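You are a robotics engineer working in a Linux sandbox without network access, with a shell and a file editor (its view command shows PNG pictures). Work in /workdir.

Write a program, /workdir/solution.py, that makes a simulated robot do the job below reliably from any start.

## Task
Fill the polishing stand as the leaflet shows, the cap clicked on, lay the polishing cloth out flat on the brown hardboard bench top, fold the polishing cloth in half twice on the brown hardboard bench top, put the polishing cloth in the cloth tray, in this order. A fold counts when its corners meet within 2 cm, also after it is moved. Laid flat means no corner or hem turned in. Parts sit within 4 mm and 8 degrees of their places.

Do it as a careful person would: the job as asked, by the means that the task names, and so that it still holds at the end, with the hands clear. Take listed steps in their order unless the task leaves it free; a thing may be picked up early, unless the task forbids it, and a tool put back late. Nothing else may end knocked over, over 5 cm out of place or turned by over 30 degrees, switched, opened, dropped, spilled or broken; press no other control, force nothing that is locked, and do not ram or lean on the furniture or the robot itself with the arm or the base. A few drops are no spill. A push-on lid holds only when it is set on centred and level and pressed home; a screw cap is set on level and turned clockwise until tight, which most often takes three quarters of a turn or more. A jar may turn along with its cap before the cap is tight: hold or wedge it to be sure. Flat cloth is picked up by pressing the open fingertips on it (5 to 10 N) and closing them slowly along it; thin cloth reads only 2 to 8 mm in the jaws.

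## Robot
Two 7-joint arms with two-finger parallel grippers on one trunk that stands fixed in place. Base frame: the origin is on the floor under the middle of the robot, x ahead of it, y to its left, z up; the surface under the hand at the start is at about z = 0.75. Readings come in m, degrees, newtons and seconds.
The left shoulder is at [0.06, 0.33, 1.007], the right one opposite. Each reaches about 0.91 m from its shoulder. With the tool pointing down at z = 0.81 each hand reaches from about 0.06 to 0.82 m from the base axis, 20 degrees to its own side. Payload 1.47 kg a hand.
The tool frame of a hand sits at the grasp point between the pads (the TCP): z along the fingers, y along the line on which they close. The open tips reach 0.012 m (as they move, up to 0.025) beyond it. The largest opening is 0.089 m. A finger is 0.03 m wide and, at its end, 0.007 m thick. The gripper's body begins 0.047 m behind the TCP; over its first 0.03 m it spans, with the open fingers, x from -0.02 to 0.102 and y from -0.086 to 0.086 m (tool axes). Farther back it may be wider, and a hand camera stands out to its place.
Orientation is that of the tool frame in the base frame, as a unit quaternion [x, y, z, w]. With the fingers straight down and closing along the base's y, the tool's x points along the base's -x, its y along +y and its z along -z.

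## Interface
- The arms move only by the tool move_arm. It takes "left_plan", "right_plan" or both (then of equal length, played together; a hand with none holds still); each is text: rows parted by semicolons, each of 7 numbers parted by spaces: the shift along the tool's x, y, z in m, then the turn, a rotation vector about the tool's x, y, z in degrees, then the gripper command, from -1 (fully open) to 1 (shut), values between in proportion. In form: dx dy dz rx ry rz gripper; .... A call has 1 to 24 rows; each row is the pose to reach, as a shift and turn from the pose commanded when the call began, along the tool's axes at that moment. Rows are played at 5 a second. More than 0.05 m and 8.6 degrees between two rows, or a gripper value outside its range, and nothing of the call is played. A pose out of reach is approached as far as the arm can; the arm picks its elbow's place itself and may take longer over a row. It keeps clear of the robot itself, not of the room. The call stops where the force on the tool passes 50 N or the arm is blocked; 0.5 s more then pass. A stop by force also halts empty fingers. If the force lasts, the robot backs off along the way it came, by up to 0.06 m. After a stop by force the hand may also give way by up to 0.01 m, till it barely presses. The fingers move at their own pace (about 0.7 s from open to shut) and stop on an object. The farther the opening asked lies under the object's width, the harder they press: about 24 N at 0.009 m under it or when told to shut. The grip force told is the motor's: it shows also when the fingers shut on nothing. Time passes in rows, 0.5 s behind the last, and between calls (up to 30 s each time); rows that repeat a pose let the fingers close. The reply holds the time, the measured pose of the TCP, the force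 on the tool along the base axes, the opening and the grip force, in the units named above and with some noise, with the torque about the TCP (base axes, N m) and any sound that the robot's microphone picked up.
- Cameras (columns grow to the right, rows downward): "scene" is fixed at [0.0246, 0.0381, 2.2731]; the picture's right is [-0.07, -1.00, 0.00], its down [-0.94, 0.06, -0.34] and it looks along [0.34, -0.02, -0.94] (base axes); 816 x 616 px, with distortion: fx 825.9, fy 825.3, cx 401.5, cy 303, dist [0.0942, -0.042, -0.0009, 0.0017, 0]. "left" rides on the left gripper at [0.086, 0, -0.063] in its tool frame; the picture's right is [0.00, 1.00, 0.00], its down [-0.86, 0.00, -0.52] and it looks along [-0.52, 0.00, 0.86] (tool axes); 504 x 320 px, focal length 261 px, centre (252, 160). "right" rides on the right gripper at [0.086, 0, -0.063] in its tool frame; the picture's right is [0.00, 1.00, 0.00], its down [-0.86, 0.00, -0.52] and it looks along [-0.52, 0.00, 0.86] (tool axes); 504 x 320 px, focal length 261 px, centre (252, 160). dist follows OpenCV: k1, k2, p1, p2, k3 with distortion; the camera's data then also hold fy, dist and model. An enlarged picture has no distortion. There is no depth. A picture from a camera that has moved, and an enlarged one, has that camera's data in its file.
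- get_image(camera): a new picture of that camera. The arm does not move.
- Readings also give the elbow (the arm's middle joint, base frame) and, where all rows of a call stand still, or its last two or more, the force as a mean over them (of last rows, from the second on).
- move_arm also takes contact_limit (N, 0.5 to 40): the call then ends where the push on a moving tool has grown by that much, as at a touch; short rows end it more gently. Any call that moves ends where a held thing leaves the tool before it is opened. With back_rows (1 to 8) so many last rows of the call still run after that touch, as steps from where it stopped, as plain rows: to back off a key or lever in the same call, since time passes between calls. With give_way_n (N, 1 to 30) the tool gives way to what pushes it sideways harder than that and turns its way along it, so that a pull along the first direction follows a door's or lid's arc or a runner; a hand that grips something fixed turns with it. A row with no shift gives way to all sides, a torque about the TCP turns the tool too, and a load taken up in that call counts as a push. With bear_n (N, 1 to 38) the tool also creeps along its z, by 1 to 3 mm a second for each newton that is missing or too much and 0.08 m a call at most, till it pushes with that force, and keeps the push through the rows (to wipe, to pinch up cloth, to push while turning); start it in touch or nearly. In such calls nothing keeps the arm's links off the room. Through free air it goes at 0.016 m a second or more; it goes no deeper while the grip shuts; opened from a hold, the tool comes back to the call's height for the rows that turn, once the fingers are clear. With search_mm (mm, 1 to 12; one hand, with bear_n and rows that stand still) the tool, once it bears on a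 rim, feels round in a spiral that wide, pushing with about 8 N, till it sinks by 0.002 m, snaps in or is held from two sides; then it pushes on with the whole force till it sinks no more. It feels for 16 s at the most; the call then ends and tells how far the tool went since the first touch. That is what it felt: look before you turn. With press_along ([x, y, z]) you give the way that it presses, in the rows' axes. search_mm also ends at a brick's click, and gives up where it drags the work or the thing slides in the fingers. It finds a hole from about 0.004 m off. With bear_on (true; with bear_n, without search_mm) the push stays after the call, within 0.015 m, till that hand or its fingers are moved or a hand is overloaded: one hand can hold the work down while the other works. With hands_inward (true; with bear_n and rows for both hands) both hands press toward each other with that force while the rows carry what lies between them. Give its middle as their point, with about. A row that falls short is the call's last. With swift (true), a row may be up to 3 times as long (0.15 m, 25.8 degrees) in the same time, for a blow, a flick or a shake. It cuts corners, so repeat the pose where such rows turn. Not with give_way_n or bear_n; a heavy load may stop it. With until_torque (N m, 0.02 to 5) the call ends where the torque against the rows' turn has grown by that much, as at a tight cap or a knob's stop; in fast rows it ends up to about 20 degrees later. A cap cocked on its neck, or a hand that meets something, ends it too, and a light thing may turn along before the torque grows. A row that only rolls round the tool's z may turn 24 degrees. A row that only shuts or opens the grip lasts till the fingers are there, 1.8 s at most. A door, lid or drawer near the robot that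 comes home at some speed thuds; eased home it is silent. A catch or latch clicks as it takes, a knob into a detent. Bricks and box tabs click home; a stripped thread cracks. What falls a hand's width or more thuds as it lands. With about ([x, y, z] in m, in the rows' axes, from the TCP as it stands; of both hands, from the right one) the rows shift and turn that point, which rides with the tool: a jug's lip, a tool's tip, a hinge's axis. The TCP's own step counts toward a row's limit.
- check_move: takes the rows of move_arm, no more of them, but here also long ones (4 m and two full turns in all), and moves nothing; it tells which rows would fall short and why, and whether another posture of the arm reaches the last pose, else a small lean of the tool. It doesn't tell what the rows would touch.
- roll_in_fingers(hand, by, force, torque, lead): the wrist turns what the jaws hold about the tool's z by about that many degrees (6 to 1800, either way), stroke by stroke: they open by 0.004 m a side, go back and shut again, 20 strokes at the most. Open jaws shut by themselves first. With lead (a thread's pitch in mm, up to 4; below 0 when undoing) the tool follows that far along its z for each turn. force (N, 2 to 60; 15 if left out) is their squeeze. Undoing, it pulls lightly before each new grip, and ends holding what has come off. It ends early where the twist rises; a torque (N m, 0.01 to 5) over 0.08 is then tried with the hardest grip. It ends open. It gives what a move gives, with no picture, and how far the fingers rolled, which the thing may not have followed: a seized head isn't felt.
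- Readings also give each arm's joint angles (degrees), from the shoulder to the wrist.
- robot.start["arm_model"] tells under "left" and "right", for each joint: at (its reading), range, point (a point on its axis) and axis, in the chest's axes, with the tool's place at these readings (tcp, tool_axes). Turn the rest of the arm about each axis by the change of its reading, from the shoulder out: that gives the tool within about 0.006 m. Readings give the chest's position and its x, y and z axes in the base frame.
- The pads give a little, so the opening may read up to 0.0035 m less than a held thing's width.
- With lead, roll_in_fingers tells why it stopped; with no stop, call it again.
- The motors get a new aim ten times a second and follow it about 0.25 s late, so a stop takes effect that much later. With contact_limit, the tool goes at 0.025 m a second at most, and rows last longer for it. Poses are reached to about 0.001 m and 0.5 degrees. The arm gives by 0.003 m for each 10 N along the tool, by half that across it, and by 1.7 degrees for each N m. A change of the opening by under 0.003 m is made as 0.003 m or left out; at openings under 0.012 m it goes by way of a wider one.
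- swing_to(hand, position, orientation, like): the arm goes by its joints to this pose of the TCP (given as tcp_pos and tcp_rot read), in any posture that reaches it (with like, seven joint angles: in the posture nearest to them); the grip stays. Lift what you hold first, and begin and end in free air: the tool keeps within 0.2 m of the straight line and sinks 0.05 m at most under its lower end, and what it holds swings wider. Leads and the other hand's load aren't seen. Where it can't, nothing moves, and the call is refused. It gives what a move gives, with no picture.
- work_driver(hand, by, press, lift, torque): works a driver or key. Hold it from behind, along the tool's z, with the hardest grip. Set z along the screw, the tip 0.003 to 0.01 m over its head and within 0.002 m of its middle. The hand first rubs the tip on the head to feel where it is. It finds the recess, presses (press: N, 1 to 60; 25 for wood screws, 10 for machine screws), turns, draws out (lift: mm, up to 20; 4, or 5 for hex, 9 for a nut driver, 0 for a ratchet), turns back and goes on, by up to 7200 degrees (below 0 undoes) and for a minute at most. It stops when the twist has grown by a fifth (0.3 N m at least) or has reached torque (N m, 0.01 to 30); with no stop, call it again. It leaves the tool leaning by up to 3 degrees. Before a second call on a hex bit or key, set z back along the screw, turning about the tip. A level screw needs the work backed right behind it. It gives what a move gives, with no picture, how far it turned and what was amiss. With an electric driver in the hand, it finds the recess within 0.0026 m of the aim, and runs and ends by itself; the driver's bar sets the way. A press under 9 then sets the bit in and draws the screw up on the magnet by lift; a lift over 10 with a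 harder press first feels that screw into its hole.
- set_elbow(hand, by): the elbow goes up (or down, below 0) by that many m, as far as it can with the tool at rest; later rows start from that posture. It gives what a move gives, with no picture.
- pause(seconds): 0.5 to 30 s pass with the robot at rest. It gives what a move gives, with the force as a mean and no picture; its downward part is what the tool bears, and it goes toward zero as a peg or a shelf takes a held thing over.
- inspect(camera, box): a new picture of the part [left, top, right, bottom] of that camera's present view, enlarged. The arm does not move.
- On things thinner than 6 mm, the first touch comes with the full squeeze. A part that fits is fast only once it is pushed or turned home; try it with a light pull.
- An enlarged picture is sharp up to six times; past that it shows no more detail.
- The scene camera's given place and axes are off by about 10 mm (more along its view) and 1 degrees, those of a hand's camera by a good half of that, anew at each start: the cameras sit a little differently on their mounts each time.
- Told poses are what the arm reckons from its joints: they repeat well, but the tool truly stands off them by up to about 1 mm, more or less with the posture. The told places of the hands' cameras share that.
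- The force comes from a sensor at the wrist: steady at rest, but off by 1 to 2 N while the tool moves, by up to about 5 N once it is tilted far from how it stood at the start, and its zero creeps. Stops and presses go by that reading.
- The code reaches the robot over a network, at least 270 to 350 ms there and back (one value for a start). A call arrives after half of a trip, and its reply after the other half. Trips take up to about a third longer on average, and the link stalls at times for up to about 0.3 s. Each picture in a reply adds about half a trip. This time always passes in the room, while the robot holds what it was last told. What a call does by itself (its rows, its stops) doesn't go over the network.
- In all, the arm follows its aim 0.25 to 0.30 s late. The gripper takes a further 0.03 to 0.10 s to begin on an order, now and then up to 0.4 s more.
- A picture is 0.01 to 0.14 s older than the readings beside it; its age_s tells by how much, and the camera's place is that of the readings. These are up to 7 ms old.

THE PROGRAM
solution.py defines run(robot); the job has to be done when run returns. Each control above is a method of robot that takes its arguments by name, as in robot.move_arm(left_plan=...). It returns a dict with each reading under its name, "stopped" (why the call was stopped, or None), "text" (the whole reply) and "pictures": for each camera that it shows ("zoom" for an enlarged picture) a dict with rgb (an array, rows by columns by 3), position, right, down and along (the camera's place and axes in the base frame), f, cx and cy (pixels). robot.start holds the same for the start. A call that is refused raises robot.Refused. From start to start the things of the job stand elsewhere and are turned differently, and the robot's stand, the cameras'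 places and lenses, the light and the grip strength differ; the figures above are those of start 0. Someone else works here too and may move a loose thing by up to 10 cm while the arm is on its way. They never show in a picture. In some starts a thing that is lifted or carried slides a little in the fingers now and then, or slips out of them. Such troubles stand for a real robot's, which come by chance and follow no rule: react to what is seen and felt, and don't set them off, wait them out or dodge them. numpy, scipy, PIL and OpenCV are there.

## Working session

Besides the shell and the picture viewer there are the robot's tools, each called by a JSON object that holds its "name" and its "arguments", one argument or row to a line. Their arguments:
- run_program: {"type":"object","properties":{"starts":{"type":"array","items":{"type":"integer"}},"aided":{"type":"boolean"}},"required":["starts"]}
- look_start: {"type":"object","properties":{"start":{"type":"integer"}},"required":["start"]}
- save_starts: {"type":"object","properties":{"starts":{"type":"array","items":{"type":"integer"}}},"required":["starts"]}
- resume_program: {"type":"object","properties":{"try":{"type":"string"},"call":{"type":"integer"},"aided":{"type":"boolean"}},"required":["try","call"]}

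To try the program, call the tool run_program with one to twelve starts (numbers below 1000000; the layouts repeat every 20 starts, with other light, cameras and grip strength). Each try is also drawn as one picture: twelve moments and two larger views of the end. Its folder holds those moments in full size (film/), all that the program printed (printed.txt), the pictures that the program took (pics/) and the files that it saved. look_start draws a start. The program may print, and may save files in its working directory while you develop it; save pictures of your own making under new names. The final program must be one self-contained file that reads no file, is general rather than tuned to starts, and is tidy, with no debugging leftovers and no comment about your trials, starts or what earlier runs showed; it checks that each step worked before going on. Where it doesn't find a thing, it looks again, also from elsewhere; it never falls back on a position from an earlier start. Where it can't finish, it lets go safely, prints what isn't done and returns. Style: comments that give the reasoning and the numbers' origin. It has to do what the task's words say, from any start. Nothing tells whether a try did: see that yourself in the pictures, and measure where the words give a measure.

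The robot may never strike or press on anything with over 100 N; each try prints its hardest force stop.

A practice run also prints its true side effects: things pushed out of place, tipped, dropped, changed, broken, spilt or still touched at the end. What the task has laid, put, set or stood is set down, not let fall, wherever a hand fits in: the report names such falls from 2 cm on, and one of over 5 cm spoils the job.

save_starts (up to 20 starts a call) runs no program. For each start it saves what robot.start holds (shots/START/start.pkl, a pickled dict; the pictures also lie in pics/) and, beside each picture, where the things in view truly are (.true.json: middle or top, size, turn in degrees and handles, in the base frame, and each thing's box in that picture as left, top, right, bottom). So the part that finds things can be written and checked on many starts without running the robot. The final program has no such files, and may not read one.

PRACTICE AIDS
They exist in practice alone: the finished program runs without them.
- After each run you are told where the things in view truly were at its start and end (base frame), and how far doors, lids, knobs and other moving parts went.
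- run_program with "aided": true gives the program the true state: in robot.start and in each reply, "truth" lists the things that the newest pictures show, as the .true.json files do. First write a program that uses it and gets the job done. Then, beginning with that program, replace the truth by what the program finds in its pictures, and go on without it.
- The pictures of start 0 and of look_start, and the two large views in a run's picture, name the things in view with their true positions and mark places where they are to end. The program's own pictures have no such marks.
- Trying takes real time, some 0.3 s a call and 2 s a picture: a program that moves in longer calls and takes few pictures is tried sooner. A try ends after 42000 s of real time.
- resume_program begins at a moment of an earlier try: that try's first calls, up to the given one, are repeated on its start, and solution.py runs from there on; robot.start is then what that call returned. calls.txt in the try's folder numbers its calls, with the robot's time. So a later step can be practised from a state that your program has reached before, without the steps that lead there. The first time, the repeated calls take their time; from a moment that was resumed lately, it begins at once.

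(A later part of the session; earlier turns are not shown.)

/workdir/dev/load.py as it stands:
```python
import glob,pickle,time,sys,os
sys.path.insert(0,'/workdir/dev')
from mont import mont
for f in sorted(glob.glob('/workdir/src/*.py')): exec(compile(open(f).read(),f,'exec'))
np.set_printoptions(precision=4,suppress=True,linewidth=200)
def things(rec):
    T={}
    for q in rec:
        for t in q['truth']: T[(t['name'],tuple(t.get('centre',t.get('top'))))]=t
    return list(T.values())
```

View /tmp/h.png

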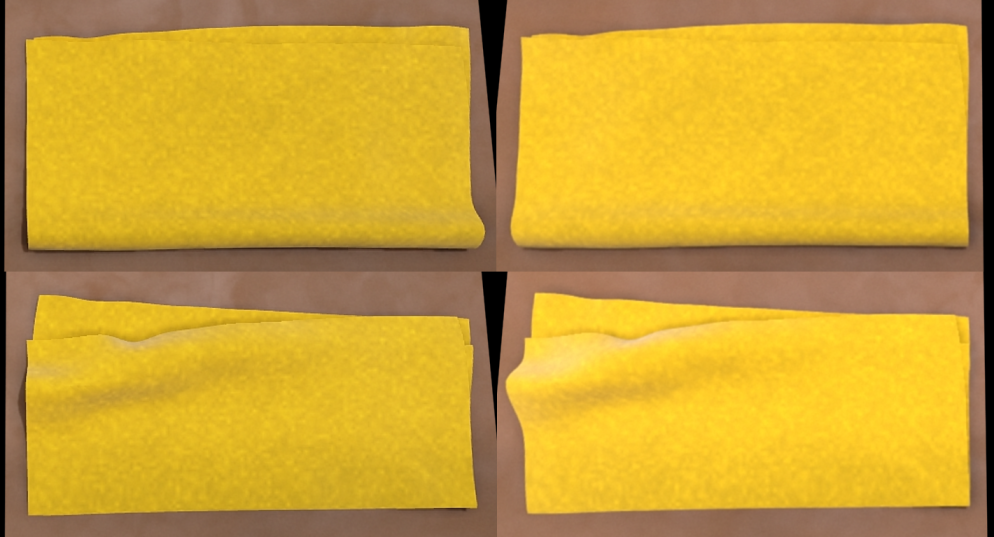

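```bash
cd /workdir && cat dev/tops.sh dev/looks.py; for d in runs/018_start*; do echo "$d looks $(grep -c LOOK $d/log.txt) flatTrue $(grep -c 'flat True' $d/log.txt) $(grep FILLED $d/log.txt) $(tail -1 $d/log.txt | cut -c1-80)"; done; grep -h -A1 "^LOOK" runs/018_start*/log.txt | grep "TRUE open \(0.9[89]\|1.0\)" | awk '{print $3,"top",$5,$7,$8,$9,$10,"diag",$12,$13,$12-$13}' | sort | uniq | head -60
```

```text
#!/bin/bash
# tops.sh run cols scale starts... : one row of top views for each start
r=$1; c=$2; sc=$3; shift 3
python3 - "$r" "$c" "$sc" "$@" <<'P'
import sys,glob,cv2,numpy as np
r,c,sc=sys.argv[1],int(sys.argv[2]),float(sys.argv[3]); rows=[]; w=int(461*sc)
for s in sys.argv[4:]:
    F=sorted(glob.glob('/workdir/runs/%s_start%s/top_*.png'%(r,s)))
    for k in range(0,max(1,len(F)),c):
        row=np.zeros((w,w*c,3),np.uint8)
        for i,f in enumerate(F[k:k+c]):
            im=cv2.resize(cv2.imread(f),(w,w),interpolation=cv2.INTER_AREA)
            cv2.putText(im,s+':'+f.split('top_')[1][:-4],(2,12),0,0.42,(255,255,255),1); row[:,i*w:(i+1)*w]=im
        rows.append(row)
cv2.imwrite('/tmp/m.png',np.vstack(rows))
P
exec(open('/workdir/dev/load.py').read())
def looks(run,n):
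    R=pickle.load(open('/workdir/runs/%s_start%d/rec.pkl'%(run,n),'rb')); k=0
    for i,q in enumerate(R):
        if 'tag' in q:
            k+=1; views=[View(r['pic'],r['mount'],r['w'],r['bench']) for r in R[i-1:i+1]]
            c=[t for r in R[i-1:i+1] for t in r['truth'] if t['name']=='polishing cloth']
            yield k,q['tag'],views,q['z'],(c[0] if c else None),q['site']
def outline(views,z,c):
    m=np.array(c['centre'][:2]); return Outline(views,Chart(m-0.3,m+0.3,0.001),z)
runs/018_start0 looks 10 flatTrue 1 FILLED t=509 r=26 end 967.5 cpu 66 real 63
runs/018_start1 looks 22 flatTrue 1 FILLED t=531 r=28 end 1401.3 cpu 101 real 133
runs/018_start10 looks 17 flatTrue 2 FILLED t=598 r=32 end 1320.8 cpu 98 real 106
runs/018_start11 looks 39 flatTrue 2 FILLED t=415 r=24 end 1564.8 cpu 73 real 134
runs/018_start2 looks 29 flatTrue 1 FILLED t=471 r=25 end 1419.7 cpu 67 real 132
runs/018_start3 looks 11 flatTrue 1     Filler(kit).fill(); log('FILLED t=%.0f r=%.0f'%(rig.reply['clock'],(time.time()-T0)/60)) end 1563.0 cpu 253 real 98
runs/018_start4 looks 27 flatTrue 2     Filler(kit).fill(); log('FILLED t=%.0f r=%.0f'%(rig.reply['clock'],(time.time()-T0)/60)) end 1890.1 cpu 177 real 130
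runs/018_start5 looks 14 flatTrue 1     Filler(kit).fill(); log('FILLED t=%.0f r=%.0f'%(rig.reply['clock'],(time.time()-T0)/60)) end 1952.8 cpu 223 real 100
runs/018_start6 looks 15 flatTrue 0     Filler(kit).fill(); log('FILLED t=%.0f r=%.0f'%(rig.reply['clock'],(time.time()-T0)/60)) end 1844.7 cpu 275 real 135
runs/018_start7 looks 17 flatTrue 0     Filler(kit).fill(); log('FILLED t=%.0f r=%.0f'%(rig.reply['clock'],(time.time()-T0)/60)) end 1886.2 cpu 313 real 132
runs/018_start8 looks 41 flatTrue 2 FILLED t=412 r=22 end 1613.4 cpu 115 real 133
runs/018_start9 looks 32 flatTrue 1 FILLED t=510 r=30 end 1504.2 cpu 107 real 131
0.98 top 10 310 299 313 314 diag 431 443 -12
0.98 top 11 290 279 308 302 diag 426 407 19
0.98 top 13 310 306 314 309 diag 445 432 13
0.98 top 13 313 307 298 301 diag 437 425 12
0.98 top 14 312 312 305 295 diag 441 424 17
0.98 top 15 299 310 304 309 diag 435 430 5
0.98 top 15 312 298 289 293 diag 438 403 35
0.98 top 15 312 304 304 312 diag 441 431 10
0.98 top 22 317 309 293 316 diag 437 435 2
0.98 top 23 313 300 304 303 diag 431 430 1
0.98 top 23 316 306 291 317 diag 437 432 5
0.98 top 23 316 308 292 316 diag 437 433 4
0.99 top 10 304 311 308 311 diag 439 434 5
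0.99 top 10 307 314 317 307 diag 446 435 11
0.99 top 10 312 311 305 305 diag 439 433 6
0.99 top 10 313 314 311 307 diag 443 437 6
0.99 top 11 292 287 310 304 diag 426 417 9
0.99 top 12 303 311 304 310 diag 439 430 9
0.99 top 12 314 303 308 314 diag 443 434 9
0.99 top 13 312 308 296 301 diag 437 424 13
0.99 top 19 316 309 292 316 diag 430 442 -12
0.99 top 7 309 309 310 313 diag 442 435 7
0.99 top 7 310 312 307 316 diag 448 432 16
0.99 top 9 305 312 310 312 diag 439 437 2
0.99 top 9 312 314 310 309 diag 443 438 5
1.0 top 10 312 307 310 306 diag 441 433 8
1.0 top 13 305 307 304 303 diag 439 423 16
1.0 top 14 302 311 308 311 diag 438 434 4
1.0 top 15 300 311 308 310 diag 436 434 2
1.0 top 17 305 311 312 313 diag 442 435 7
1.0 top 17 316 310 300 316 diag 436 442 -6
1.0 top 20 310 312 294 288 diag 440 411 29
1.0 top 23 297 307 312 311 diag 442 425 17
1.0 top 23 315 308 308 305 diag 444 430 14
1.0 top 9 317 309 307 312 diag 439 441 -2
```

```bash
cd /workdir && bash dev/tops.sh 018 12 0.33 0 10 3 5 6 7 4 && python3 -c "
import cv2; print(cv2.imread('/tmp/m.png').shape)"
```

```text
(1976, 1824, 3)
```

View /tmp/m.png

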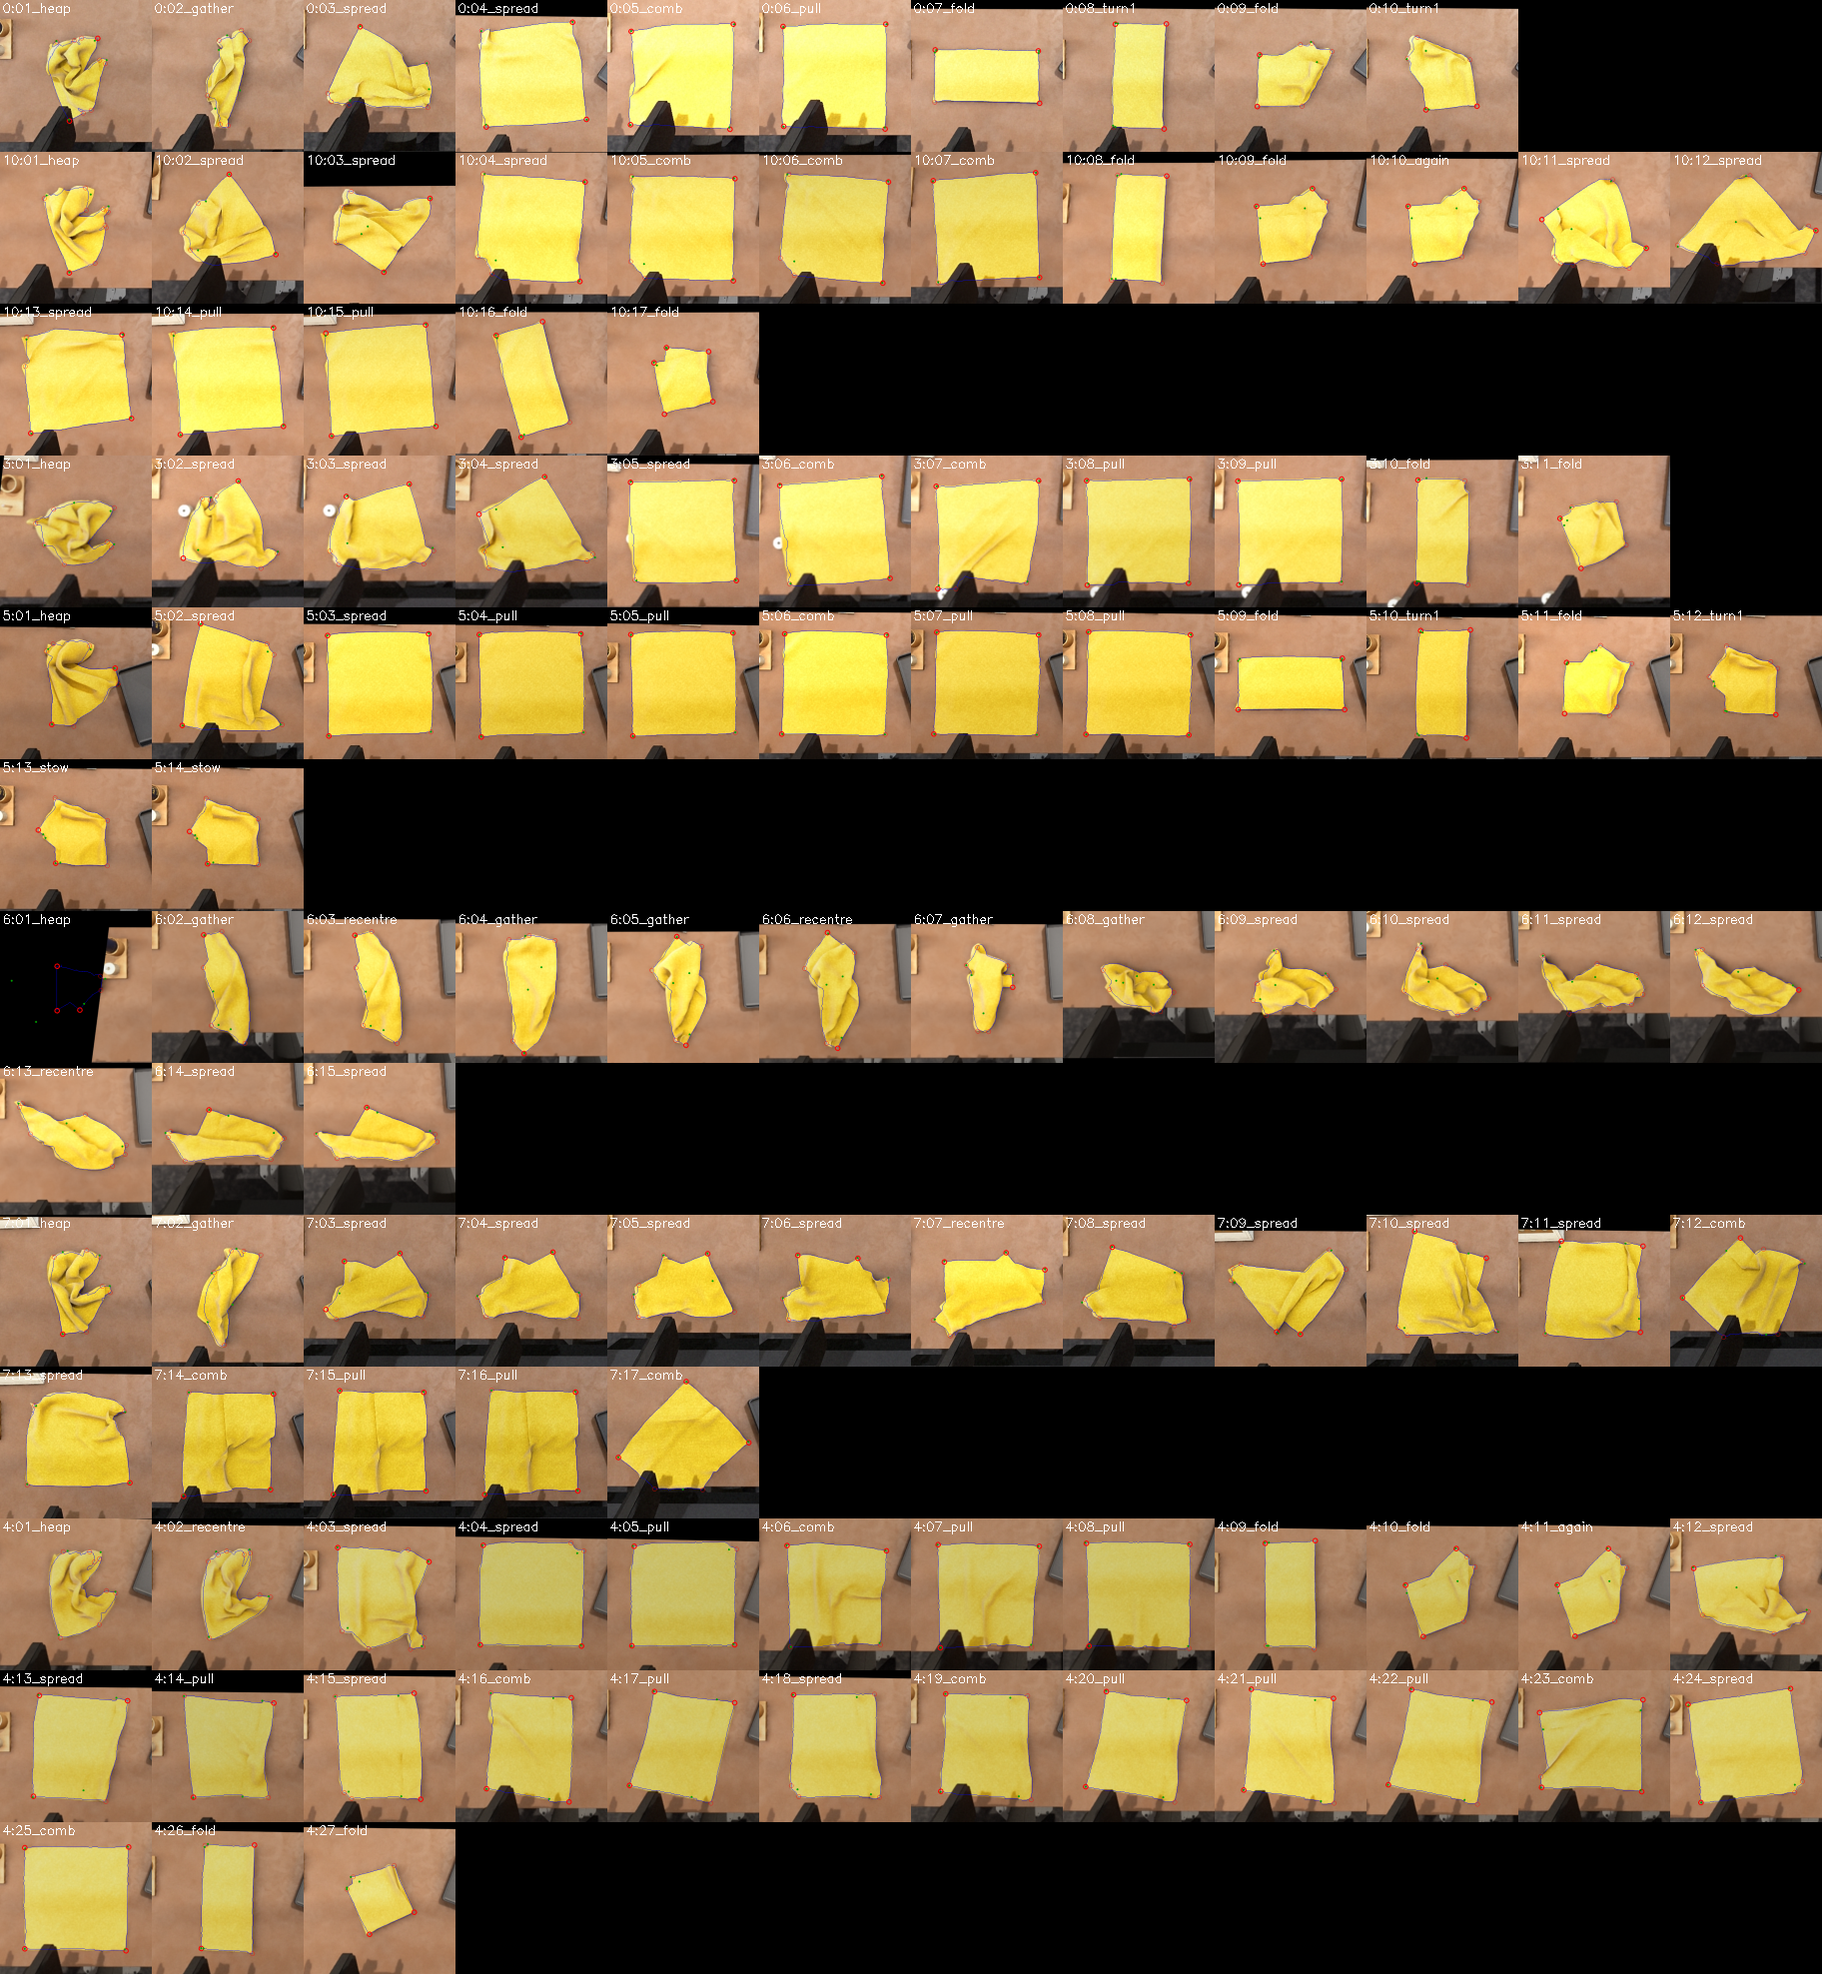

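```bash
cd /workdir && cat src/40_kit.py src/35_bench.py
```

```text
# ----------------------------------------------------------------------------
# The stand and its parts as the left hand's camera sees them
# ----------------------------------------------------------------------------

# Camera x, y, yaw and pitch for looking over the left arm's side of the bench. The
# yaws are spread widely, which is what shows up an error in the camera's mounting.
SURVEY = [(0.42, 0.10, -60, 25), (0.50, 0.20, -95, 10), (0.56, 0.20, -15, 38), (0.47, 0.38, 0, 27),
          (0.54, 0.58, 25, 38), (0.50, 0.62, 95, 10), (0.40, 0.70, 65, 28)]
SURVEY_HEIGHT = 0.42    # keeps the whole hand above the leaflet, which is 0.265 m tall
HOVER = 0.15            # the TCP over the bench when looking at a part: the tips clear the capped bottle
CAP_SEAT = 0.0775       # the cap's foot over the bottle's when it is home
LEAFLET = list(zip(BARS, POCKETS)) + [(WHEEL, xy) for xy in PEGS] + [(BOTTLE, RING), (CAP, RING)]
BOTTLE_SLOT, CAP_SLOT = 8, 9
SURE = 0.45             # a part that is where its model is rates over 0.6, a wrong pose under 0.35


class Kit:
    """The stand and its parts as last seen. `placed` holds those that are home, by their slot in LEAFLET."""

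    def __init__(self, rig, bench):
        self.rig, self.arm, self.bench = rig, rig.left, bench
        self.stand = None
        self.loose, self.placed = [], {}
        self.cloth = np.zeros((0, 3))

    @property
    def z(self):
        return self.bench.z

    @property
    def wanted(self):
        return [slot for slot in range(len(LEAFLET)) if slot not in self.placed]

    @property
    def parts(self):
        return self.loose + list(self.placed.values())

    def seat(self, slot):
        """The pose in which a part is to end."""
        if slot == CAP_SLOT:
            return self.placed[BOTTLE_SLOT].T @ frame([0, 0, CAP_SEAT])
        return self.stand.T @ frame(at(LEAFLET[slot][1], PLATE_TOP))

    def stands(self, thing):
        """Whether a part stands on the bench the right way up."""
        return thing.tilt < 1 and abs(thing.T[2, 3] - self.z) < 0.001

    def obstacles(self, near, *without):
        """Points on all that the hand must not touch; if a place is given, those within 0.3 m of it."""
        things = [thing.cloud for thing in [self.stand] + self.parts if thing not in without]
        points = np.concatenate(things + [self.cloth, self.bench.leaflet])
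        return points if near is None else points[np.linalg.norm((points - near)[:, :2], axis=1) < 0.3]

    # The whole side of the bench

    def view_from(self, poses):
        return self.rig.views_from(self.arm, poses, self.z + HOVER + 0.01)

    def overview(self, turned):
        return self.view_from([camera_pose([x, y, self.z + SURVEY_HEIGHT], yaw + turned, pitch)
                               for x, y, yaw, pitch in SURVEY])

    def close_views(self):
        middle = self.stand.T[:3, 3] + [-0.01, 0, 0.02]
        return self.view_from([aimed_pose(middle, *how) for how in ((90, 0, 0.25), (0, 35, 0.25), (-90, 0, 0.25))])

    def calibrate(self, views):
        mount, z, agreed = fit_mount(views, BENCH_HEIGHT)
        log("calibrate", mount, z, agreed)  #D
        if agreed >= 30:
            self.arm.mount, self.bench.z = mount, z
        for view in views:
            view.correct(self.arm.mount)

    def begin(self):
        """Calibrate the camera, measure the stand closely and find the parts."""
        self.rig.swing(self.arm, *camera_pose([*SURVEY[0][:2], self.z + SURVEY_HEIGHT], *SURVEY[0][2:]))
        for turned in (0, 15, -15):
            views = self.overview(turned)
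            self.calibrate(views)
            if self.find_stand(views):
                break
        else:
            raise Trouble("the stand was not found")
        views += self.close_views()
        self.calibrate(views)
        self.find_stand(views)
        self.bench.add(views)
        self.bench.find_leaflet(views, self.stand)
        self.find_parts(views)

    def survey(self, turned):
        """Look at everything anew, after something was not as expected."""
        views, self.loose = self.overview(turned), []
        self.find_stand(views)
        self.find_parts(views + self.check_stand())

    def find_stand(self, views):
        T, rating = find_fixture(STAND, [view.without(self.placed.values()) for view in views],
                                 self.bench.chart, self.z, 1.0)
        log("stand", T[:3, 3], heading(T[:, 0]), rating)  #D
        if rating > 0.3:
            self.stand = self.stand or Thing(STAND, T)
            self.move_stand(T)
        return rating > 0.3

    def move_stand(self, T):
        for thing in self.placed.values():
            thing.T = T @ np.linalg.inv(self.stand.T) @ thing.T
        self.stand.T = T

    def check_stand(self):
        """Look the stand over from three sides, and note which parts are in their seats."""
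        views = self.close_views()
        self.find_stand(views)
        for slot, (shape, _) in enumerate(LEAFLET):
            known = self.placed.pop(slot, None)
            if slot == CAP_SLOT and BOTTLE_SLOT not in self.placed:
                break
            thing = known or Thing(shape, self.seat(slot))
            rating = self.refit(thing, views, (0.003, 0.003, 0.002, 0, 0, 0.1))
            off = np.linalg.norm(thing.T[:3, 3] - self.seat(slot)[:3, 3])
            log("  check", slot, bool(known), "%.2f off %.1f" % (rating, 1000 * off))  #D
            # A part that was felt to go home needs less proof. A seat leaves
            # 2 mm of play; the rest of the 7 allows for the measurement.
            if rating > (0.2 if known else 0.55) and off < 0.007:
                self.placed[slot] = thing
        return views

    def find_parts(self, views):
        """List the parts that are still loose; where two explain one spot, the better fit wins."""
        chart, shapes = self.bench.chart, [LEAFLET[slot][0] for slot in self.wanted]
        beside = cv2.fillConvexPoly(self.bench.clear.copy(), chart.pixel(moved(
            self.stand.T, rectangle([0, 0], 0.065, 0.12, 0))).round().astype(np.int32), 0)
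        self.loose = []
        self.choose([(rating, Thing(shape, T)) for shape in dict.fromkeys(shapes)
                     for T, rating in find_standing(shape, views, chart, self.z, beside, 10 if shape is CAP else 7)],
                    shapes, SURE)
        rest = [view.without(self.parts) for view in views]
        lacking = [shape for shape in dict.fromkeys(shapes)
                   if shapes.count(shape) > sum(thing.shape is shape for thing in self.loose)]
        self.choose([(rating, Thing(shape, T)) for shape in lacking
                     for T, rating in find_fallen(shape, rest, chart, self.z, self.bench.clear, 5)
                     + find_standing(shape, rest, chart, self.z, beside, 3)], shapes, 0.2)
        # The cloth is an obstacle too: what looks yellow from most sides, level by level.
        levels = []
        for height in np.arange(0.002, 0.08, 0.006):
            yellow = opened((votes(views, "yellow", chart, self.z + height) > 0.7) * beside, 3)
            levels.append(chart.points(self.z + height + 0.003)[::2, ::2][yellow[::2, ::2] > 0])
        self.cloth = np.concatenate(levels)
        for thing in self.loose:
            if thing.shape in (CAP, WHEEL):
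                self.cloth = self.cloth[np.linalg.norm((self.cloth - thing.middle)[:, :2], axis=1)
                                        > thing.shape.width / 2 + 0.003]

    def choose(self, found, shapes, least):
        for rating, thing in sorted(found, key=lambda entry: -entry[0]):
            overlaps = any(np.linalg.norm((thing.middle - other.middle)[:2])
                           < 0.4 * (thing.shape.width + other.shape.width) for other in self.loose)
            surplus = sum(other.shape is thing.shape for other in self.loose) >= shapes.count(thing.shape)
            if rating > least and not (overlaps or surplus):
                self.loose.append(thing)
                log("  found", thing.shape.name, thing.middle, "%.2f tilt %.0f" % (rating, thing.tilt))  #D

    # Single parts

    def screened(self, view, thing):
        """The view without the parts that stand before the thing."""
        distance = np.linalg.norm(thing.middle - view.place)
        return view.without([other for other in self.parts if other is not thing
                             and np.linalg.norm(other.middle - view.place) < distance])

    def refit(self, thing, views, slack=ON_BENCH):
        """Fit the thing anew near where it was; returns how sure that is."""
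        guesses = [frame([x, y, 0]) @ thing.T for x, y in ((0, 0), (0.004, 0), (-0.004, 0), (0, 0.004), (0, -0.004))]
        if thing.shape.symmetry:
            guesses += [thing.T @ frame([0, 0, 0], turn(UP, yaw)) for yaw in (-20, 20)]
        slack = np.array(slack) * [1, 1, 1, 1, 1, bool(thing.shape.symmetry) or thing.tilt > 1]
        T, rating = best_pose(thing.shape, guesses, [self.screened(view, thing) for view in views], slack)
        log("  refit", thing.shape.name, "%.2f" % rating, T[:3, 3], (T[:3, 3] - thing.T[:3, 3]) * 1000)  #D
        if rating > 0.4:
            thing.T = T
        return rating

    def examine(self, thing):
        """Find out from close by, and from three sides, how a fallen part lies; False if it is not there."""
        points = self.obstacles(None, thing)
        poses = [aimed_pose(thing.middle, self.arm.azimuth(thing.middle) + aside, pitch, 0.24)
                 for aside, pitch in ((-80, 5), (0, 30), (80, 5))]
        views = [self.screened(view, thing) for view in self.view_from(
            [(p, R) for p, R in poses if self.arm.reaches(p, R) and clearance(hand_boxes(OPEN), p, R, points) > 0.015])]
        if not views:
            return False
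        T, rating = best_pose(thing.shape, [thing.T], views, ANYHOW)
        if rating < 0.7:
            other, better = best_pose(thing.shape, fallen_poses(thing.shape, thing.middle, (90, 45, 15, 0)), views, ANYHOW)
            T, rating = (other, better) if better > rating + 0.03 else (T, rating)
        thing.T = T
        log("  examined", thing.shape.name, thing.middle, "%.2f tilt %.0f" % (rating, thing.tilt))  #D
        if thing.tilt < 8 and abs(T[2, 3] - self.z) < 0.004:
            thing.T = frame(at(T[:3, 3], self.z), turn(UP, heading(T[:, 0])))
        return rating > 0.35

    def gapes(self, cap, view):
        """Whether a cap shows its hollow: a ring of edge inside its top, which is otherwise plain."""
        points, tangents = polyline(moved(cap.T, circle([0, 0], 0.009, CAP.height)), 0.002)
        strength = find_edges(view, points, tangents, 0.0008)[2]
        log("  gapes", np.percentile(strength, [25, 50, 75]))  #D
        return np.median(strength) > 25

    def sight_seat(self, view, slot):
        """Measure the stand again, as feeling for a seat may have pushed it; for the cap, the bottle."""
        base = self.placed[BOTTLE_SLOT] if slot == CAP_SLOT else self.stand
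        view = view if slot == CAP_SLOT else view.without(self.placed.values())
        guesses = [frame([x, y, 0]) @ base.T for x, y in ((0, 0), (0.004, 0), (-0.004, 0), (0, 0.004), (0, -0.004))]
        T, rating = best_pose(base.shape, guesses, [view], (0.002, 0.002, 0, 0, 0, 0.01), (0.003, 0.0015, 0.001))
        log("  base %.2f" % rating, (T[:3, 3] - base.T[:3, 3]) * 1000, heading(T[:, 0]))  #D
        if rating > 0.3 and slot == CAP_SLOT:
            base.T = T
        elif rating > 0.3:
            self.move_stand(T)
# ----------------------------------------------------------------------------
# The bench
# ----------------------------------------------------------------------------

BENCH_HEIGHT = 0.75     # "about", says the description; calibration refines it
LEAFLET_HEIGHT = 0.27


def largest_patch(mask):
    count, labels, stats, _ = cv2.connectedComponentsWithStats(mask)
    return (labels == 1 + stats[1:, cv2.CC_STAT_AREA].argmax()).astype(np.uint8) if count > 1 else mask


def opened(mask, cells):
    return cv2.morphologyEx(mask.astype(np.uint8), cv2.MORPH_OPEN, np.ones((cells, cells), np.uint8))


class Bench:
    """The bench top's height and outline, and the leaflet that stands on it."""

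    def __init__(self):
        self.z = BENCH_HEIGHT
        self.chart = Chart([0.12, -0.7], [1.0, 0.95], 0.002)
        self.seen = np.zeros(self.chart.shape, np.uint8)
        self.top, self.inland = self.seen, None
        self.behind = np.zeros_like(self.seen)
        self.leaflet = np.zeros((0, 3))

    def add(self, views):
        """Widen the known top by what these views show of it; the top is convex."""
        self.seen = self.seen | largest_patch(opened(votes(views, "bench", self.chart, self.z) > 0.6, 9))
        if not self.seen.any():
            raise Trouble("the bench was not found")
        self.top = cv2.fillConvexPoly(np.zeros_like(self.seen), cv2.convexHull(cv2.findNonZero(self.seen)), 1)
        self.inland = cv2.distanceTransform(np.pad(self.top, 1), cv2.DIST_L2, 5)[1:-1, 1:-1] * self.chart.cell

    def margin(self, xy):
        """How far the outermost of these places is from the bench's edge."""
        return self.chart.lookup(self.inland, np.reshape(xy, (-1, 2))).min()

    @property
    def clear(self):
        """The part of the top on which things may lie: all but the leaflet's place."""
        return self.top * (1 - self.behind)

    def find_leaflet(self, views, stand):
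        """All views agree on the leaflet's white only along its foot, whence it leans back 1 in 2."""
        beyond = self.chart.points(0)[..., 0] > stand.T[0, 3] + 0.06
        white = largest_patch(opened((votes(views, "white", self.chart, self.z) > 0.6) * self.top * beyond, 5))
        # Failing that, all behind the stand is kept out of.
        foot = stand.T[:2, 3] + np.array([[0.08, -0.3], [0.08, 0.26]])
        if white.any():
            hull = self.chart.place(cv2.approxPolyDP(cv2.convexHull(cv2.findNonZero(white)), 3, True)[:, 0])
            edges = [np.array(sorted(edge, key=lambda xy: xy[1])) for edge in zip(hull, np.roll(hull, 1, axis=0))]
            edges = [edge for edge in edges if 0.35 < edge[1, 1] - edge[0, 1] < 0.46]
            foot = min(edges, key=lambda edge: edge[:, 0].sum(), default=foot)
        along = unit(foot[1] - foot[0])
        ends, back = foot + np.outer([-0.015, 0.015], along), -left_of(along)
        log("leaflet", foot.ravel())  #D
        self.leaflet = np.array([at(xy + back * height / 2, self.z + height) for xy in np.linspace(*ends, 45)
                                 for height in np.arange(0, LEAFLET_HEIGHT, 0.01)])
        area = self.chart.pixel(np.r_[ends - 0.004 * back, ends[::-1] + back]).round().astype(np.int32)
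        self.behind = cv2.fillConvexPoly(np.zeros_like(self.seen), area, 1)
```

```bash
cd /workdir && cat src/42_fill.py
```

```text
# ----------------------------------------------------------------------------
# Filling the stand
# ----------------------------------------------------------------------------

# Height of the fingertips over a part's foot: low on the part, yet clear of the
# pocket's or the ring's rim when it is set down.
GRIP_HEIGHT = {**dict.fromkeys(BARS, 0.030), WHEEL: 0.004, BOTTLE: 0.033, CAP: 0.004}
# How far a part goes down from the first touch of its seat.
DEPTH = {**dict.fromkeys(BARS, BLOCK_TOP - PLATE_TOP), WHEEL: PEG_TOP - PLATE_TOP,
         BOTTLE: RING_TOP - PLATE_TOP, CAP: BOTTLE.height - CAP_SEAT}
BOTTLE_BODY = 0.063     # the height up to which the bottle has its full width
RELEASE = 0.009         # how much wider than a part the fingers open to let it go
PITCHES = (60, 45, 30, 15, 0, -15, -30, -45)     # beyond these the wrist or the camera comes too low
SLID = (0.0001, 0.0005, 0.003, 0, 0.01, 0)       # slack of a carried part in the tool's axes: it may slide down


class Grasp:
    """A way to grip a part: the tool's pose in the part's frame and the opening to come down with.

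    cost: what it is worth, in m of room, to avoid it; rest: the part's axes after righting it.
    """

    def __init__(self, cost, pose, opening, rest=None):
        self.cost, self.pose, self.opening, self.rest = cost, pose, opening, rest
        self.room = 0.0


class Filler:
    """The left hand's work on the parts. A part's `hold` is its pose in the tool frame."""

    def __init__(self, kit):
        self.kit, self.rig, self.arm, self.z = kit, kit.rig, kit.arm, kit.z

    def fill(self):
        """Put all parts in their places; after any setback, everything is looked at anew."""
        kit, setbacks = self.kit, 0
        for _ in range(4 * len(LEAFLET)):
            if kit.wanted and self.step():
                continue
            if not kit.wanted:
                clicked = self.rig.snapped or self.press_cap()
                kit.check_stand()
                if clicked and not kit.wanted:
                    return
            setbacks += 1
            if setbacks > 10:
                break
            self.rise()
            kit.survey(15 * (setbacks % 3 - 1))
        raise Trouble("the %s is not home" % LEAFLET[min(kit.wanted, default=CAP_SLOT)][0].name)

    def step(self):
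        """Stand up a fallen part that can be got at, or else put one in its place; False if that fails."""
        kit = self.kit
        self.rig.unwind(self.arm)
        fallen = [thing for thing in kit.loose if not kit.stands(thing)]
        ready = [(thing, slot) for slot in kit.wanted for thing in kit.loose
                 if thing.shape is LEAFLET[slot][0] and kit.stands(thing)
                 and (slot != CAP_SLOT or BOTTLE_SLOT in kit.placed)]
        for thing in fallen:
            grasp = self.righting_grasp(thing)
            if grasp and (grasp.room > 0.001 or not ready):
                log("== right", thing.shape.name, self.rig.reply["clock"])  #D
                return self.stand_up(thing)
        for thing, slot in ready:
            if self.plain_grasp(thing):
                log("==", thing.shape.name, slot, self.rig.reply["clock"])  #D
                return self.place(thing, slot)
        return False

    def rise(self):
        self.rig.go(self.arm, at(self.arm.p, max(self.z + HOVER, self.arm.p[2] + 0.02)), step=0.015)

    def holds(self, shape):
        return abs(self.arm.width + 0.0005 - shape.width) < 0.004

    # Choosing a grasp

    def roomiest(self, thing, grasps):
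        """The grasp in reach that has the most room for its cost, or None; 12 mm are room enough."""
        points, best, chosen = self.kit.obstacles(thing.middle, thing), -1.0, None
        for grasp in sorted(grasps, key=lambda grasp: grasp.cost):
            if 0.012 - grasp.cost <= best:
                break
            p, R = split(thing.T @ grasp.pose)
            grasp.room = clearance(hand_boxes(grasp.opening) + finger_boxes(thing.shape.width)[:4], p, R, points)
            # Touching something at all is worse than any cost.
            merit = min(grasp.room, 0.012) - grasp.cost - 0.02 * (grasp.room < 0.001)
            if merit > best and self.arm.passes(p, R, points) and self.arm.reaches(at(p, self.z + HOVER), R):
                best, chosen = merit, grasp
        return chosen

    def plain_grasp(self, thing):
        """For a part that stands: square and central, unless reach or neighbours call for a lean, shift or rise."""
        shape, grasps = thing.shape, []
        for yaw, pitch in itertools.product(range(0, 360, shape.symmetry or 15), (0, 15, -15, 30)):
            R = tool(yaw, pitch)
            tip = UP * (GRIP_HEIGHT[shape] + 0.01 + 0.016 * abs(math.sin(math.radians(pitch)))) + 0.01 * R[:, 2]
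            for shift, rise, play in itertools.product((0, 0.007, -0.007), (0, 0.012) if shape.height > 0.05 else (0,),
                                                       (0.020, 0.012)):
                cost = 2e-4 * abs(pitch) + 0.4 * abs(shift) + 0.2 * rise - 0.15 * play
                pose = frame(tip - tip_reach(shape.width) * R[:, 2] + at(direction(yaw) * shift, rise), R)
                grasps.append(Grasp(cost + 2e-5 * abs(self.arm.twist(*split(thing.T @ pose))), pose, shape.width + play))
        return self.roomiest(thing, grasps)

    def righting_grasp(self, thing):
        """For a fallen part: across it, so that pitching the hand sets it upright.

        Where that cannot be done in one go, the part is first laid on its side in the open.
        """
        shape, grasps = thing.shape, []
        for T in [thing.T] if shape in (BOTTLE, CAP) else [thing.T, thing.upended]:
            axis = T[:3, 2]
            level = abs(axis[2]) > (0.9 if shape.symmetry else 0.98)
            yaws = heading(T[:, 0] if level else axis) + np.arange(0, 360, (shape.symmetry or 45) if level else 180)
            for yaw, pitch, goal in itertools.product(yaws, PITCHES, (0, 90, -90)):
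                tilt = heading([axis[2], axis[:2] @ direction(yaw)])
                swing = wrap(tilt - goal)
                if PITCHES[-1] - 5 <= pitch + swing <= PITCHES[0] + 5 and (goal == 0 or abs(tilt) > 45):
                    grasps += self.swinging_grasps(thing, tool(yaw, pitch), swing,
                                                   5e-5 * abs(pitch + swing / 2 - 10) + 0.012 * abs(goal / 90))
        return self.roomiest(thing, grasps)

    def swinging_grasps(self, thing, R, swing, cost):
        """The grasps with the tool's axes R that keep the hand off the bench both before and after a swing."""
        shape, grasps, swung = thing.shape, [], turn(R[:, 1], swing)
        boxes, tip, length = hand_boxes(shape.width), tip_reach(shape.width), min(shape.height, BOTTLE_BODY)
        spine = moved(thing.T, np.linspace([0, 0, 0], [0, 0, length], 20)) - thing.middle
        cloud = thing.cloud[::3] - thing.middle
        for ahead, rise in itertools.product(np.arange(-0.03, 0.031, 0.002), np.arange(-0.004, 0.022, 0.002)):
            p = at(ahead * unit(R[:2, 0]), rise) - (tip - 0.012) * R[:, 2]
            local = (spine - p) @ R
            covered = length * np.mean((np.abs(local[:, 0]) < 0.014) & (np.abs(local[:, 2] - tip + 0.018) < 0.017))
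            # The pads must cover 5 mm of the part's axis; it may be let go 3 mm over the bench.
            if (covered > 0.005 and lowest(boxes, thing.middle + p, R) > self.z + 0.0015
                    and lowest(boxes, swung @ p, swung @ R) > (cloud @ swung[2]).min() - 0.002
                    and clearance(boxes[6:], p, R, cloud) > 0.002):
                grasps += [Grasp(cost - 0.4 * min(covered, 0.02) + 0.1 * abs(local[:, 0].mean()) - 0.15 * play,
                                 np.linalg.inv(thing.T) @ frame(thing.middle + p, R), shape.width + play,
                                 swung @ thing.T[:3, :3]) for play in (0.020, 0.012)]
        return sorted(grasps, key=lambda grasp: grasp.cost)[:120:3]

    # Picking up

    def hover(self, thing):
        """Look at a part from above its grasp, and from the sides if in doubt; False if it is not there."""
        views, grasp = [], self.plain_grasp(thing)
        p, axes = split(thing.T @ grasp.pose)
        p = at(p, self.z + HOVER)
        for aside in (0, 70, -70):
            R = turn(UP, aside) @ axes
            if self.arm.reaches(p, R):
                self.rig.travel({self.arm: (p, R, max(grasp.opening, 0.055))}, p[2])
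                views.append(self.rig.look(self.arm))
                rating = self.kit.refit(thing, views)
                if rating > 0.65 or rating < 0.1:
                    break
        if rating > 0.4 and thing.shape is CAP and self.kit.gapes(thing, views[-1]):
            thing.T = thing.upended
        return rating > 0.4

    def take(self, thing, grasp):
        """Go down over a part and grip it; returns its hold, or None."""
        rig, arm, shape = self.rig, self.arm, thing.shape
        p, R = split(thing.T @ grasp.pose)
        above = max(self.z + HOVER, self.z + 0.12 - lowest(hand_boxes(grasp.opening), at(p, 0), R))
        rig.travel({arm: (at(p, above), R, grasp.opening)}, above)
        # With the fingertips 12 mm over it, a last look: it may have been moved meanwhile.
        over = thing.cloud[:, 2].max() + 0.012 - lowest(finger_boxes(grasp.opening), p, R)
        stop = rig.go(arm, p + UP * over, R, step=0.01)
        slack = ON_BENCH if self.kit.stands(thing) else (0.002, 0.002, 0, 0, 0, 0.02)
        if not stop and self.kit.refit(thing, [rig.look(arm)], slack) > 0.3:
            p, R = split(thing.T @ grasp.pose)
            rig.follow({arm: [(at(p, arm.p[2]), R, None), (p, R, None)]}, 0.005, contact_limit=4)
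            log("  down", (arm.p - p) * 1000)  #D
            if arm.p[2] < p[2] + 0.003:
                rig.set_grip(arm, 0.0, 2)
                log("  held %.4f" % arm.width, arm.force)  #D
                if self.holds(shape):
                    # The pads centre the part between them and turn a bar square to themselves.
                    hold = np.linalg.inv(arm.pose) @ thing.T
                    hold = frame([0, -moved(hold, [0, 0, shape.height / 2])[1], 0]) @ hold
                    hold[:3, :3] = grasp.pose[:3, :3].T
                    return hold
                rig.set_grip(arm, grasp.opening)
        self.rise()
        return None

    def measure_hold(self, shape, hold, view, slack):
        """Where a picture shows the part in the fingers; `slack` is in the tool's axes."""
        guesses = [view.tool @ frame([0, 0, slid]) @ hold for slid in ((0, 0.004, 0.008, 0.013) if slack[2] else (0,))]
        T, rating = best_pose(shape, guesses, [view], slack, axes=view.tool[:3, :3])
        seen = np.linalg.inv(view.tool) @ T
        log("  hold %.2f" % rating, (moved(seen, [0, 0, 0]) - hold[:3, 3]) * 1000, rotvec(seen[:3, :3] @ hold[:3, :3].T)[1])  #D
        return seen if rating > 0.4 else hold

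    # Carrying and setting down

    def carry(self, thing, hold, goal):
        """Bring the held part to a pose; returns its hold there, or None if it is lost or does not get there."""
        for _ in range(3):
            stop = self.rig.follow({self.arm: self.low_way(thing, hold, *split(goal @ np.linalg.inv(hold)))}, 0.02)
            log("  carried", stop, self.arm.width, self.arm.p)  #D
            if not self.holds(thing.shape):
                break
            if not stop:
                return hold
            hold = self.measure_hold(thing.shape, hold, self.rig.look(self.arm), SLID)
        return None

    def low_way(self, thing, hold, p, R):
        """The way for a held part, no higher over things than need be: should it slip, it falls little."""
        arm, points = self.arm, self.kit.obstacles(None, thing)
        held = moved(hold, thing.shape.points)
        boxes = hand_boxes(thing.shape.width) + [(held.min(axis=0), held.max(axis=0))]
        way = [(arm.p, arm.R)] + arm.route(p, R, 0.015)
        heights = []
        for place, axes in way:
            z = self.z + 0.014 - lowest(boxes, at(place, 0.0), axes)
            while z < self.z + 0.2 and clearance(boxes, at(place, z), axes, points) < 0.011:
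                z += 0.004
            heights.append(z)
        heights[0], heights[-1] = max(heights[0], arm.p[2] + 0.012), max(heights[-1], p[2])
        # The arm follows late and cuts corners, so it rises two rows early, and by ramps.
        heights = ndimage.maximum_filter1d(heights, 5)
        steps = np.arange(len(way))
        heights = (heights - 0.012 * np.abs(steps - steps[:, None])).max(axis=1)
        rows = [(at(place, z), axes, None) for (place, axes), z in zip(way, heights)]
        return rows[:1] + rows + [(p, R, None)]

    def free_pose(self, thing, hold, rest):
        """A pose for the held part on the open bench near the hand, with its axes `rest` turned as need be."""
        kit, arm, shape = self.kit, self.arm, thing.shape
        points = kit.obstacles(None, thing)
        spots = kit.bench.chart.points(0)[::10, ::10, :2][kit.bench.clear[::10, ::10] > 0]
        spots = spots[kit.bench.chart.lookup(kit.bench.inland, spots) > 0.05]
        # A part that is laid on its side needs room for the pitched hand, and is best righted from across the arm.
        upright = rest[2, 2] > 0.7
        aim = 0 if upright else wrap(arm.azimuth(arm.p) + 90 - heading(rest[:, 2]), 180)
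        crowding = np.maximum(0, (0.06 if upright else 0.1) - spatial.cKDTree(points[:, :2]).query(spots)[0])
        cost = (np.linalg.norm(spots - arm.p[:2], axis=1) + 10 * crowding
                + 3 * np.maximum(0, np.abs(np.linalg.norm(spots - arm.shoulder, axis=1) - 0.45) - 0.12))
        for xy, yaw in itertools.product(spots[np.argsort(cost)[:40]], sorted(range(-150, 181, 30), key=abs)):
            axes = turn(UP, aim + yaw) @ rest
            pose = frame(at(xy - axes[:2, 2] * shape.height / 2, self.z - (shape.points @ axes[2]).min(initial=0)), axes)
            p, R = split(pose @ np.linalg.inv(hold))
            if (clearance(hand_boxes(shape.width + 0.02), p, R, points) > 0.012
                    and arm.passes(p, R, points) and arm.reaches(at(p, self.z + HOVER), R)):
                thing.T = pose
                grasp = None if upright else self.righting_grasp(thing)
                if upright or grasp and abs(grasp.rest[2, 2]) > 0.7:
                    return pose
        raise Trouble("there is no room to set the %s down" % shape.name)

    def set_aside(self, thing, hold, rest):
        """Set the held part down on the open bench; False if it is lost on the way."""
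        rig, arm = self.rig, self.arm
        pose = self.free_pose(thing, hold, rest)
        arrived = self.carry(thing, hold, frame(0.016 * UP) @ pose) is not None
        if self.holds(thing.shape):
            self.let_go(arm.p[2] - self.z if not arrived else 0.022, thing.shape.width + 2 * RELEASE)
        return arrived

    def let_go(self, drop, opening):
        """Go down until the hand or its load touches, then open and rise."""
        self.rig.go(self.arm, self.arm.p - drop * UP, step=0.003, contact_limit=3)
        self.rig.set_grip(self.arm, opening, 2)
        self.rise()

    def stand_up(self, thing):
        """Grip a fallen part and set it down upright on the open bench."""
        if not self.kit.examine(thing):
            return False
        if self.kit.stands(thing):
            return True
        grasp = self.righting_grasp(thing)
        hold = self.take(thing, grasp) if grasp else None
        if hold is None:
            return False
        log("  righting room %.4f pitch %.0f" % (grasp.room, math.degrees(math.asin(-self.arm.R[2, 0]))))  #D
        if grasp.rest[2, 2] < -0.7:
            hold = Thing(thing.shape, hold).upended
        return self.set_aside(thing, hold, turn(UP, heading(grasp.rest[:, 0])) if abs(grasp.rest[2, 2]) > 0.7 else grasp.rest)

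    # Putting in

    def place(self, thing, slot):
        """Pick up a part that stands on the bench and put it in its slot."""
        if not self.hover(thing):
            return False
        if not self.kit.stands(thing):
            return True
        grasp = self.plain_grasp(thing)
        hold = self.take(thing, grasp) if grasp else None
        if hold is None:
            return False
        # One picture cannot tell a shift across the pads from one along them. While the
        # part stands on the bench only the first is open; later only sliding down is.
        hold = self.measure_hold(thing.shape, hold, self.rig.look(self.arm), (0.002, 0.0005, 0, 0, 0, 0))
        axes, spin = thing.T[:3, :3], self.best_release(thing, slot, hold)
        if spin is None or not self.insert(thing, slot, hold, spin):
            if self.holds(thing.shape):
                self.set_aside(thing, hold, axes)
            return False
        self.rig.set_grip(self.arm, thing.shape.width + RELEASE)
        self.rig.go(self.arm, at(self.arm.p, max(self.z + HOVER, self.arm.p[2] + 0.04)), step=0.015)
        thing.T = self.kit.seat(slot) @ spin
        if self.kit.refit(thing, [self.rig.look(self.arm)], (0.002, 0.002, 0.001, 0, 0, 0.1)) < 0.3:
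            return False
        self.kit.loose.remove(thing)
        self.kit.placed[slot] = thing
        return True

    def best_release(self, thing, slot, hold):
        """The turn of the part in its seat that leaves the opened hand the most room; None if out of reach."""
        shape, seat = thing.shape, self.kit.seat(slot)
        points = self.kit.obstacles(seat[:3, 3], thing, self.kit.placed.get(BOTTLE_SLOT) if shape is CAP else None)
        points = points[points[:, 2] > seat[2, 3] + 0.001]
        options = []
        for yaw in range(0, 360, shape.symmetry or 15):
            spin = frame([0, 0, 0], turn(UP, yaw))
            p, R = split(seat @ spin @ np.linalg.inv(hold))
            if self.arm.reaches(p, R) and self.arm.reaches(p + 0.05 * UP, R):
                room = clearance(hand_boxes(shape.width + RELEASE), p, R, points)
                options.append((min(room, 0.006) - 1e-5 * abs(self.arm.twist(p, R)), spin))
        return max(options, key=lambda option: option[0], default=(0, None))[1]

    def insert(self, thing, slot, hold, spin):
        """Carry the held part over its seat and lower it in; True once it bears at the seat's depth."""
        rig, arm, kit, shape = self.rig, self.arm, self.kit, thing.shape

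        def pose(over):
            return split(frame(UP * over) @ kit.seat(slot) @ spin @ np.linalg.inv(hold))

        hold = self.carry(thing, hold, frame(UP * (DEPTH[shape] + 0.014)) @ kit.seat(slot) @ spin)
        for search in (4, 7, 10) if hold is not None else ():
            view = rig.look(arm)
            hold = self.measure_hold(shape, hold, view, SLID)
            thing.T = view.tool @ hold
            kit.sight_seat(view.without([thing]), slot)
            rig.go(arm, *pose(DEPTH[shape] + 0.005), step=0.01)
            touched = rig.go(arm, *pose(-0.007), step=0.003, contact_limit=4)
            log("  inserted over %.4f" % (arm.p[2] - pose(0)[0][2]), arm.force, bool(touched))  #D
            if not touched and arm.force[2] < 1:
                # Nothing is there: the stand has been moved.
                return False
            if arm.p[2] - pose(0)[0][2] > 0.005 and self.holds(shape):
                # It stands on the rim: feel round for the way in. The cap needs up to 35 N.
                rig.stay([arm], 3, bear_n=36 if shape is CAP else 8, search_mm=search,
                         press_along=[float(x) for x in -arm.R[2]])
                log("  searched", rig.reply["stopped"], rig.reply.get("heard"), (arm.p - pose(0)[0]) * 1000, arm.force)  #D
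            if not self.holds(shape) or arm.p[2] - pose(0)[0][2] < 0.005:
                return True
            rig.go(arm, *pose(DEPTH[shape] + 0.014), step=0.01)
        return False

    def press_cap(self):
        """Press on the cap with the shut fingertips, harder and harder; True if it is home."""
        rig, arm, seat = self.rig, self.arm, self.kit.seat(CAP_SLOT)
        top = moved(self.kit.placed[CAP_SLOT].T, [0, 0, CAP.height]) + UP * tip_reach(0)
        rig.travel({arm: (top + UP * 0.03, tool(heading(arm.R[:, 0])), 0.0)}, top[2] + 0.03)
        rig.go(arm, top + UP * 0.012, step=0.008)
        rig.go(arm, top - UP * 0.006, step=0.002, contact_limit=3)
        log("  cap touch", arm.tip[2] - self.z, arm.force)  #D
        for force, rows in ((15, 6), (36, 6), (38, 15)):
            if not rig.snapped:
                rig.stay([arm], rows, bear_n=force)
        rig.stay([arm], 6, bear_n=5)
        proud = arm.tip[2] - seat[2, 3] - CAP.height
        log("  cap snapped", rig.snapped, "proud %.1f" % (1000 * proud))  #D
        rig.go(arm, arm.p + UP * 0.04, step=0.015)
        # Should the click have gone unheard, the height still tells a cap that is home from a cocked one.
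        return rig.snapped or proud < 0.002
```

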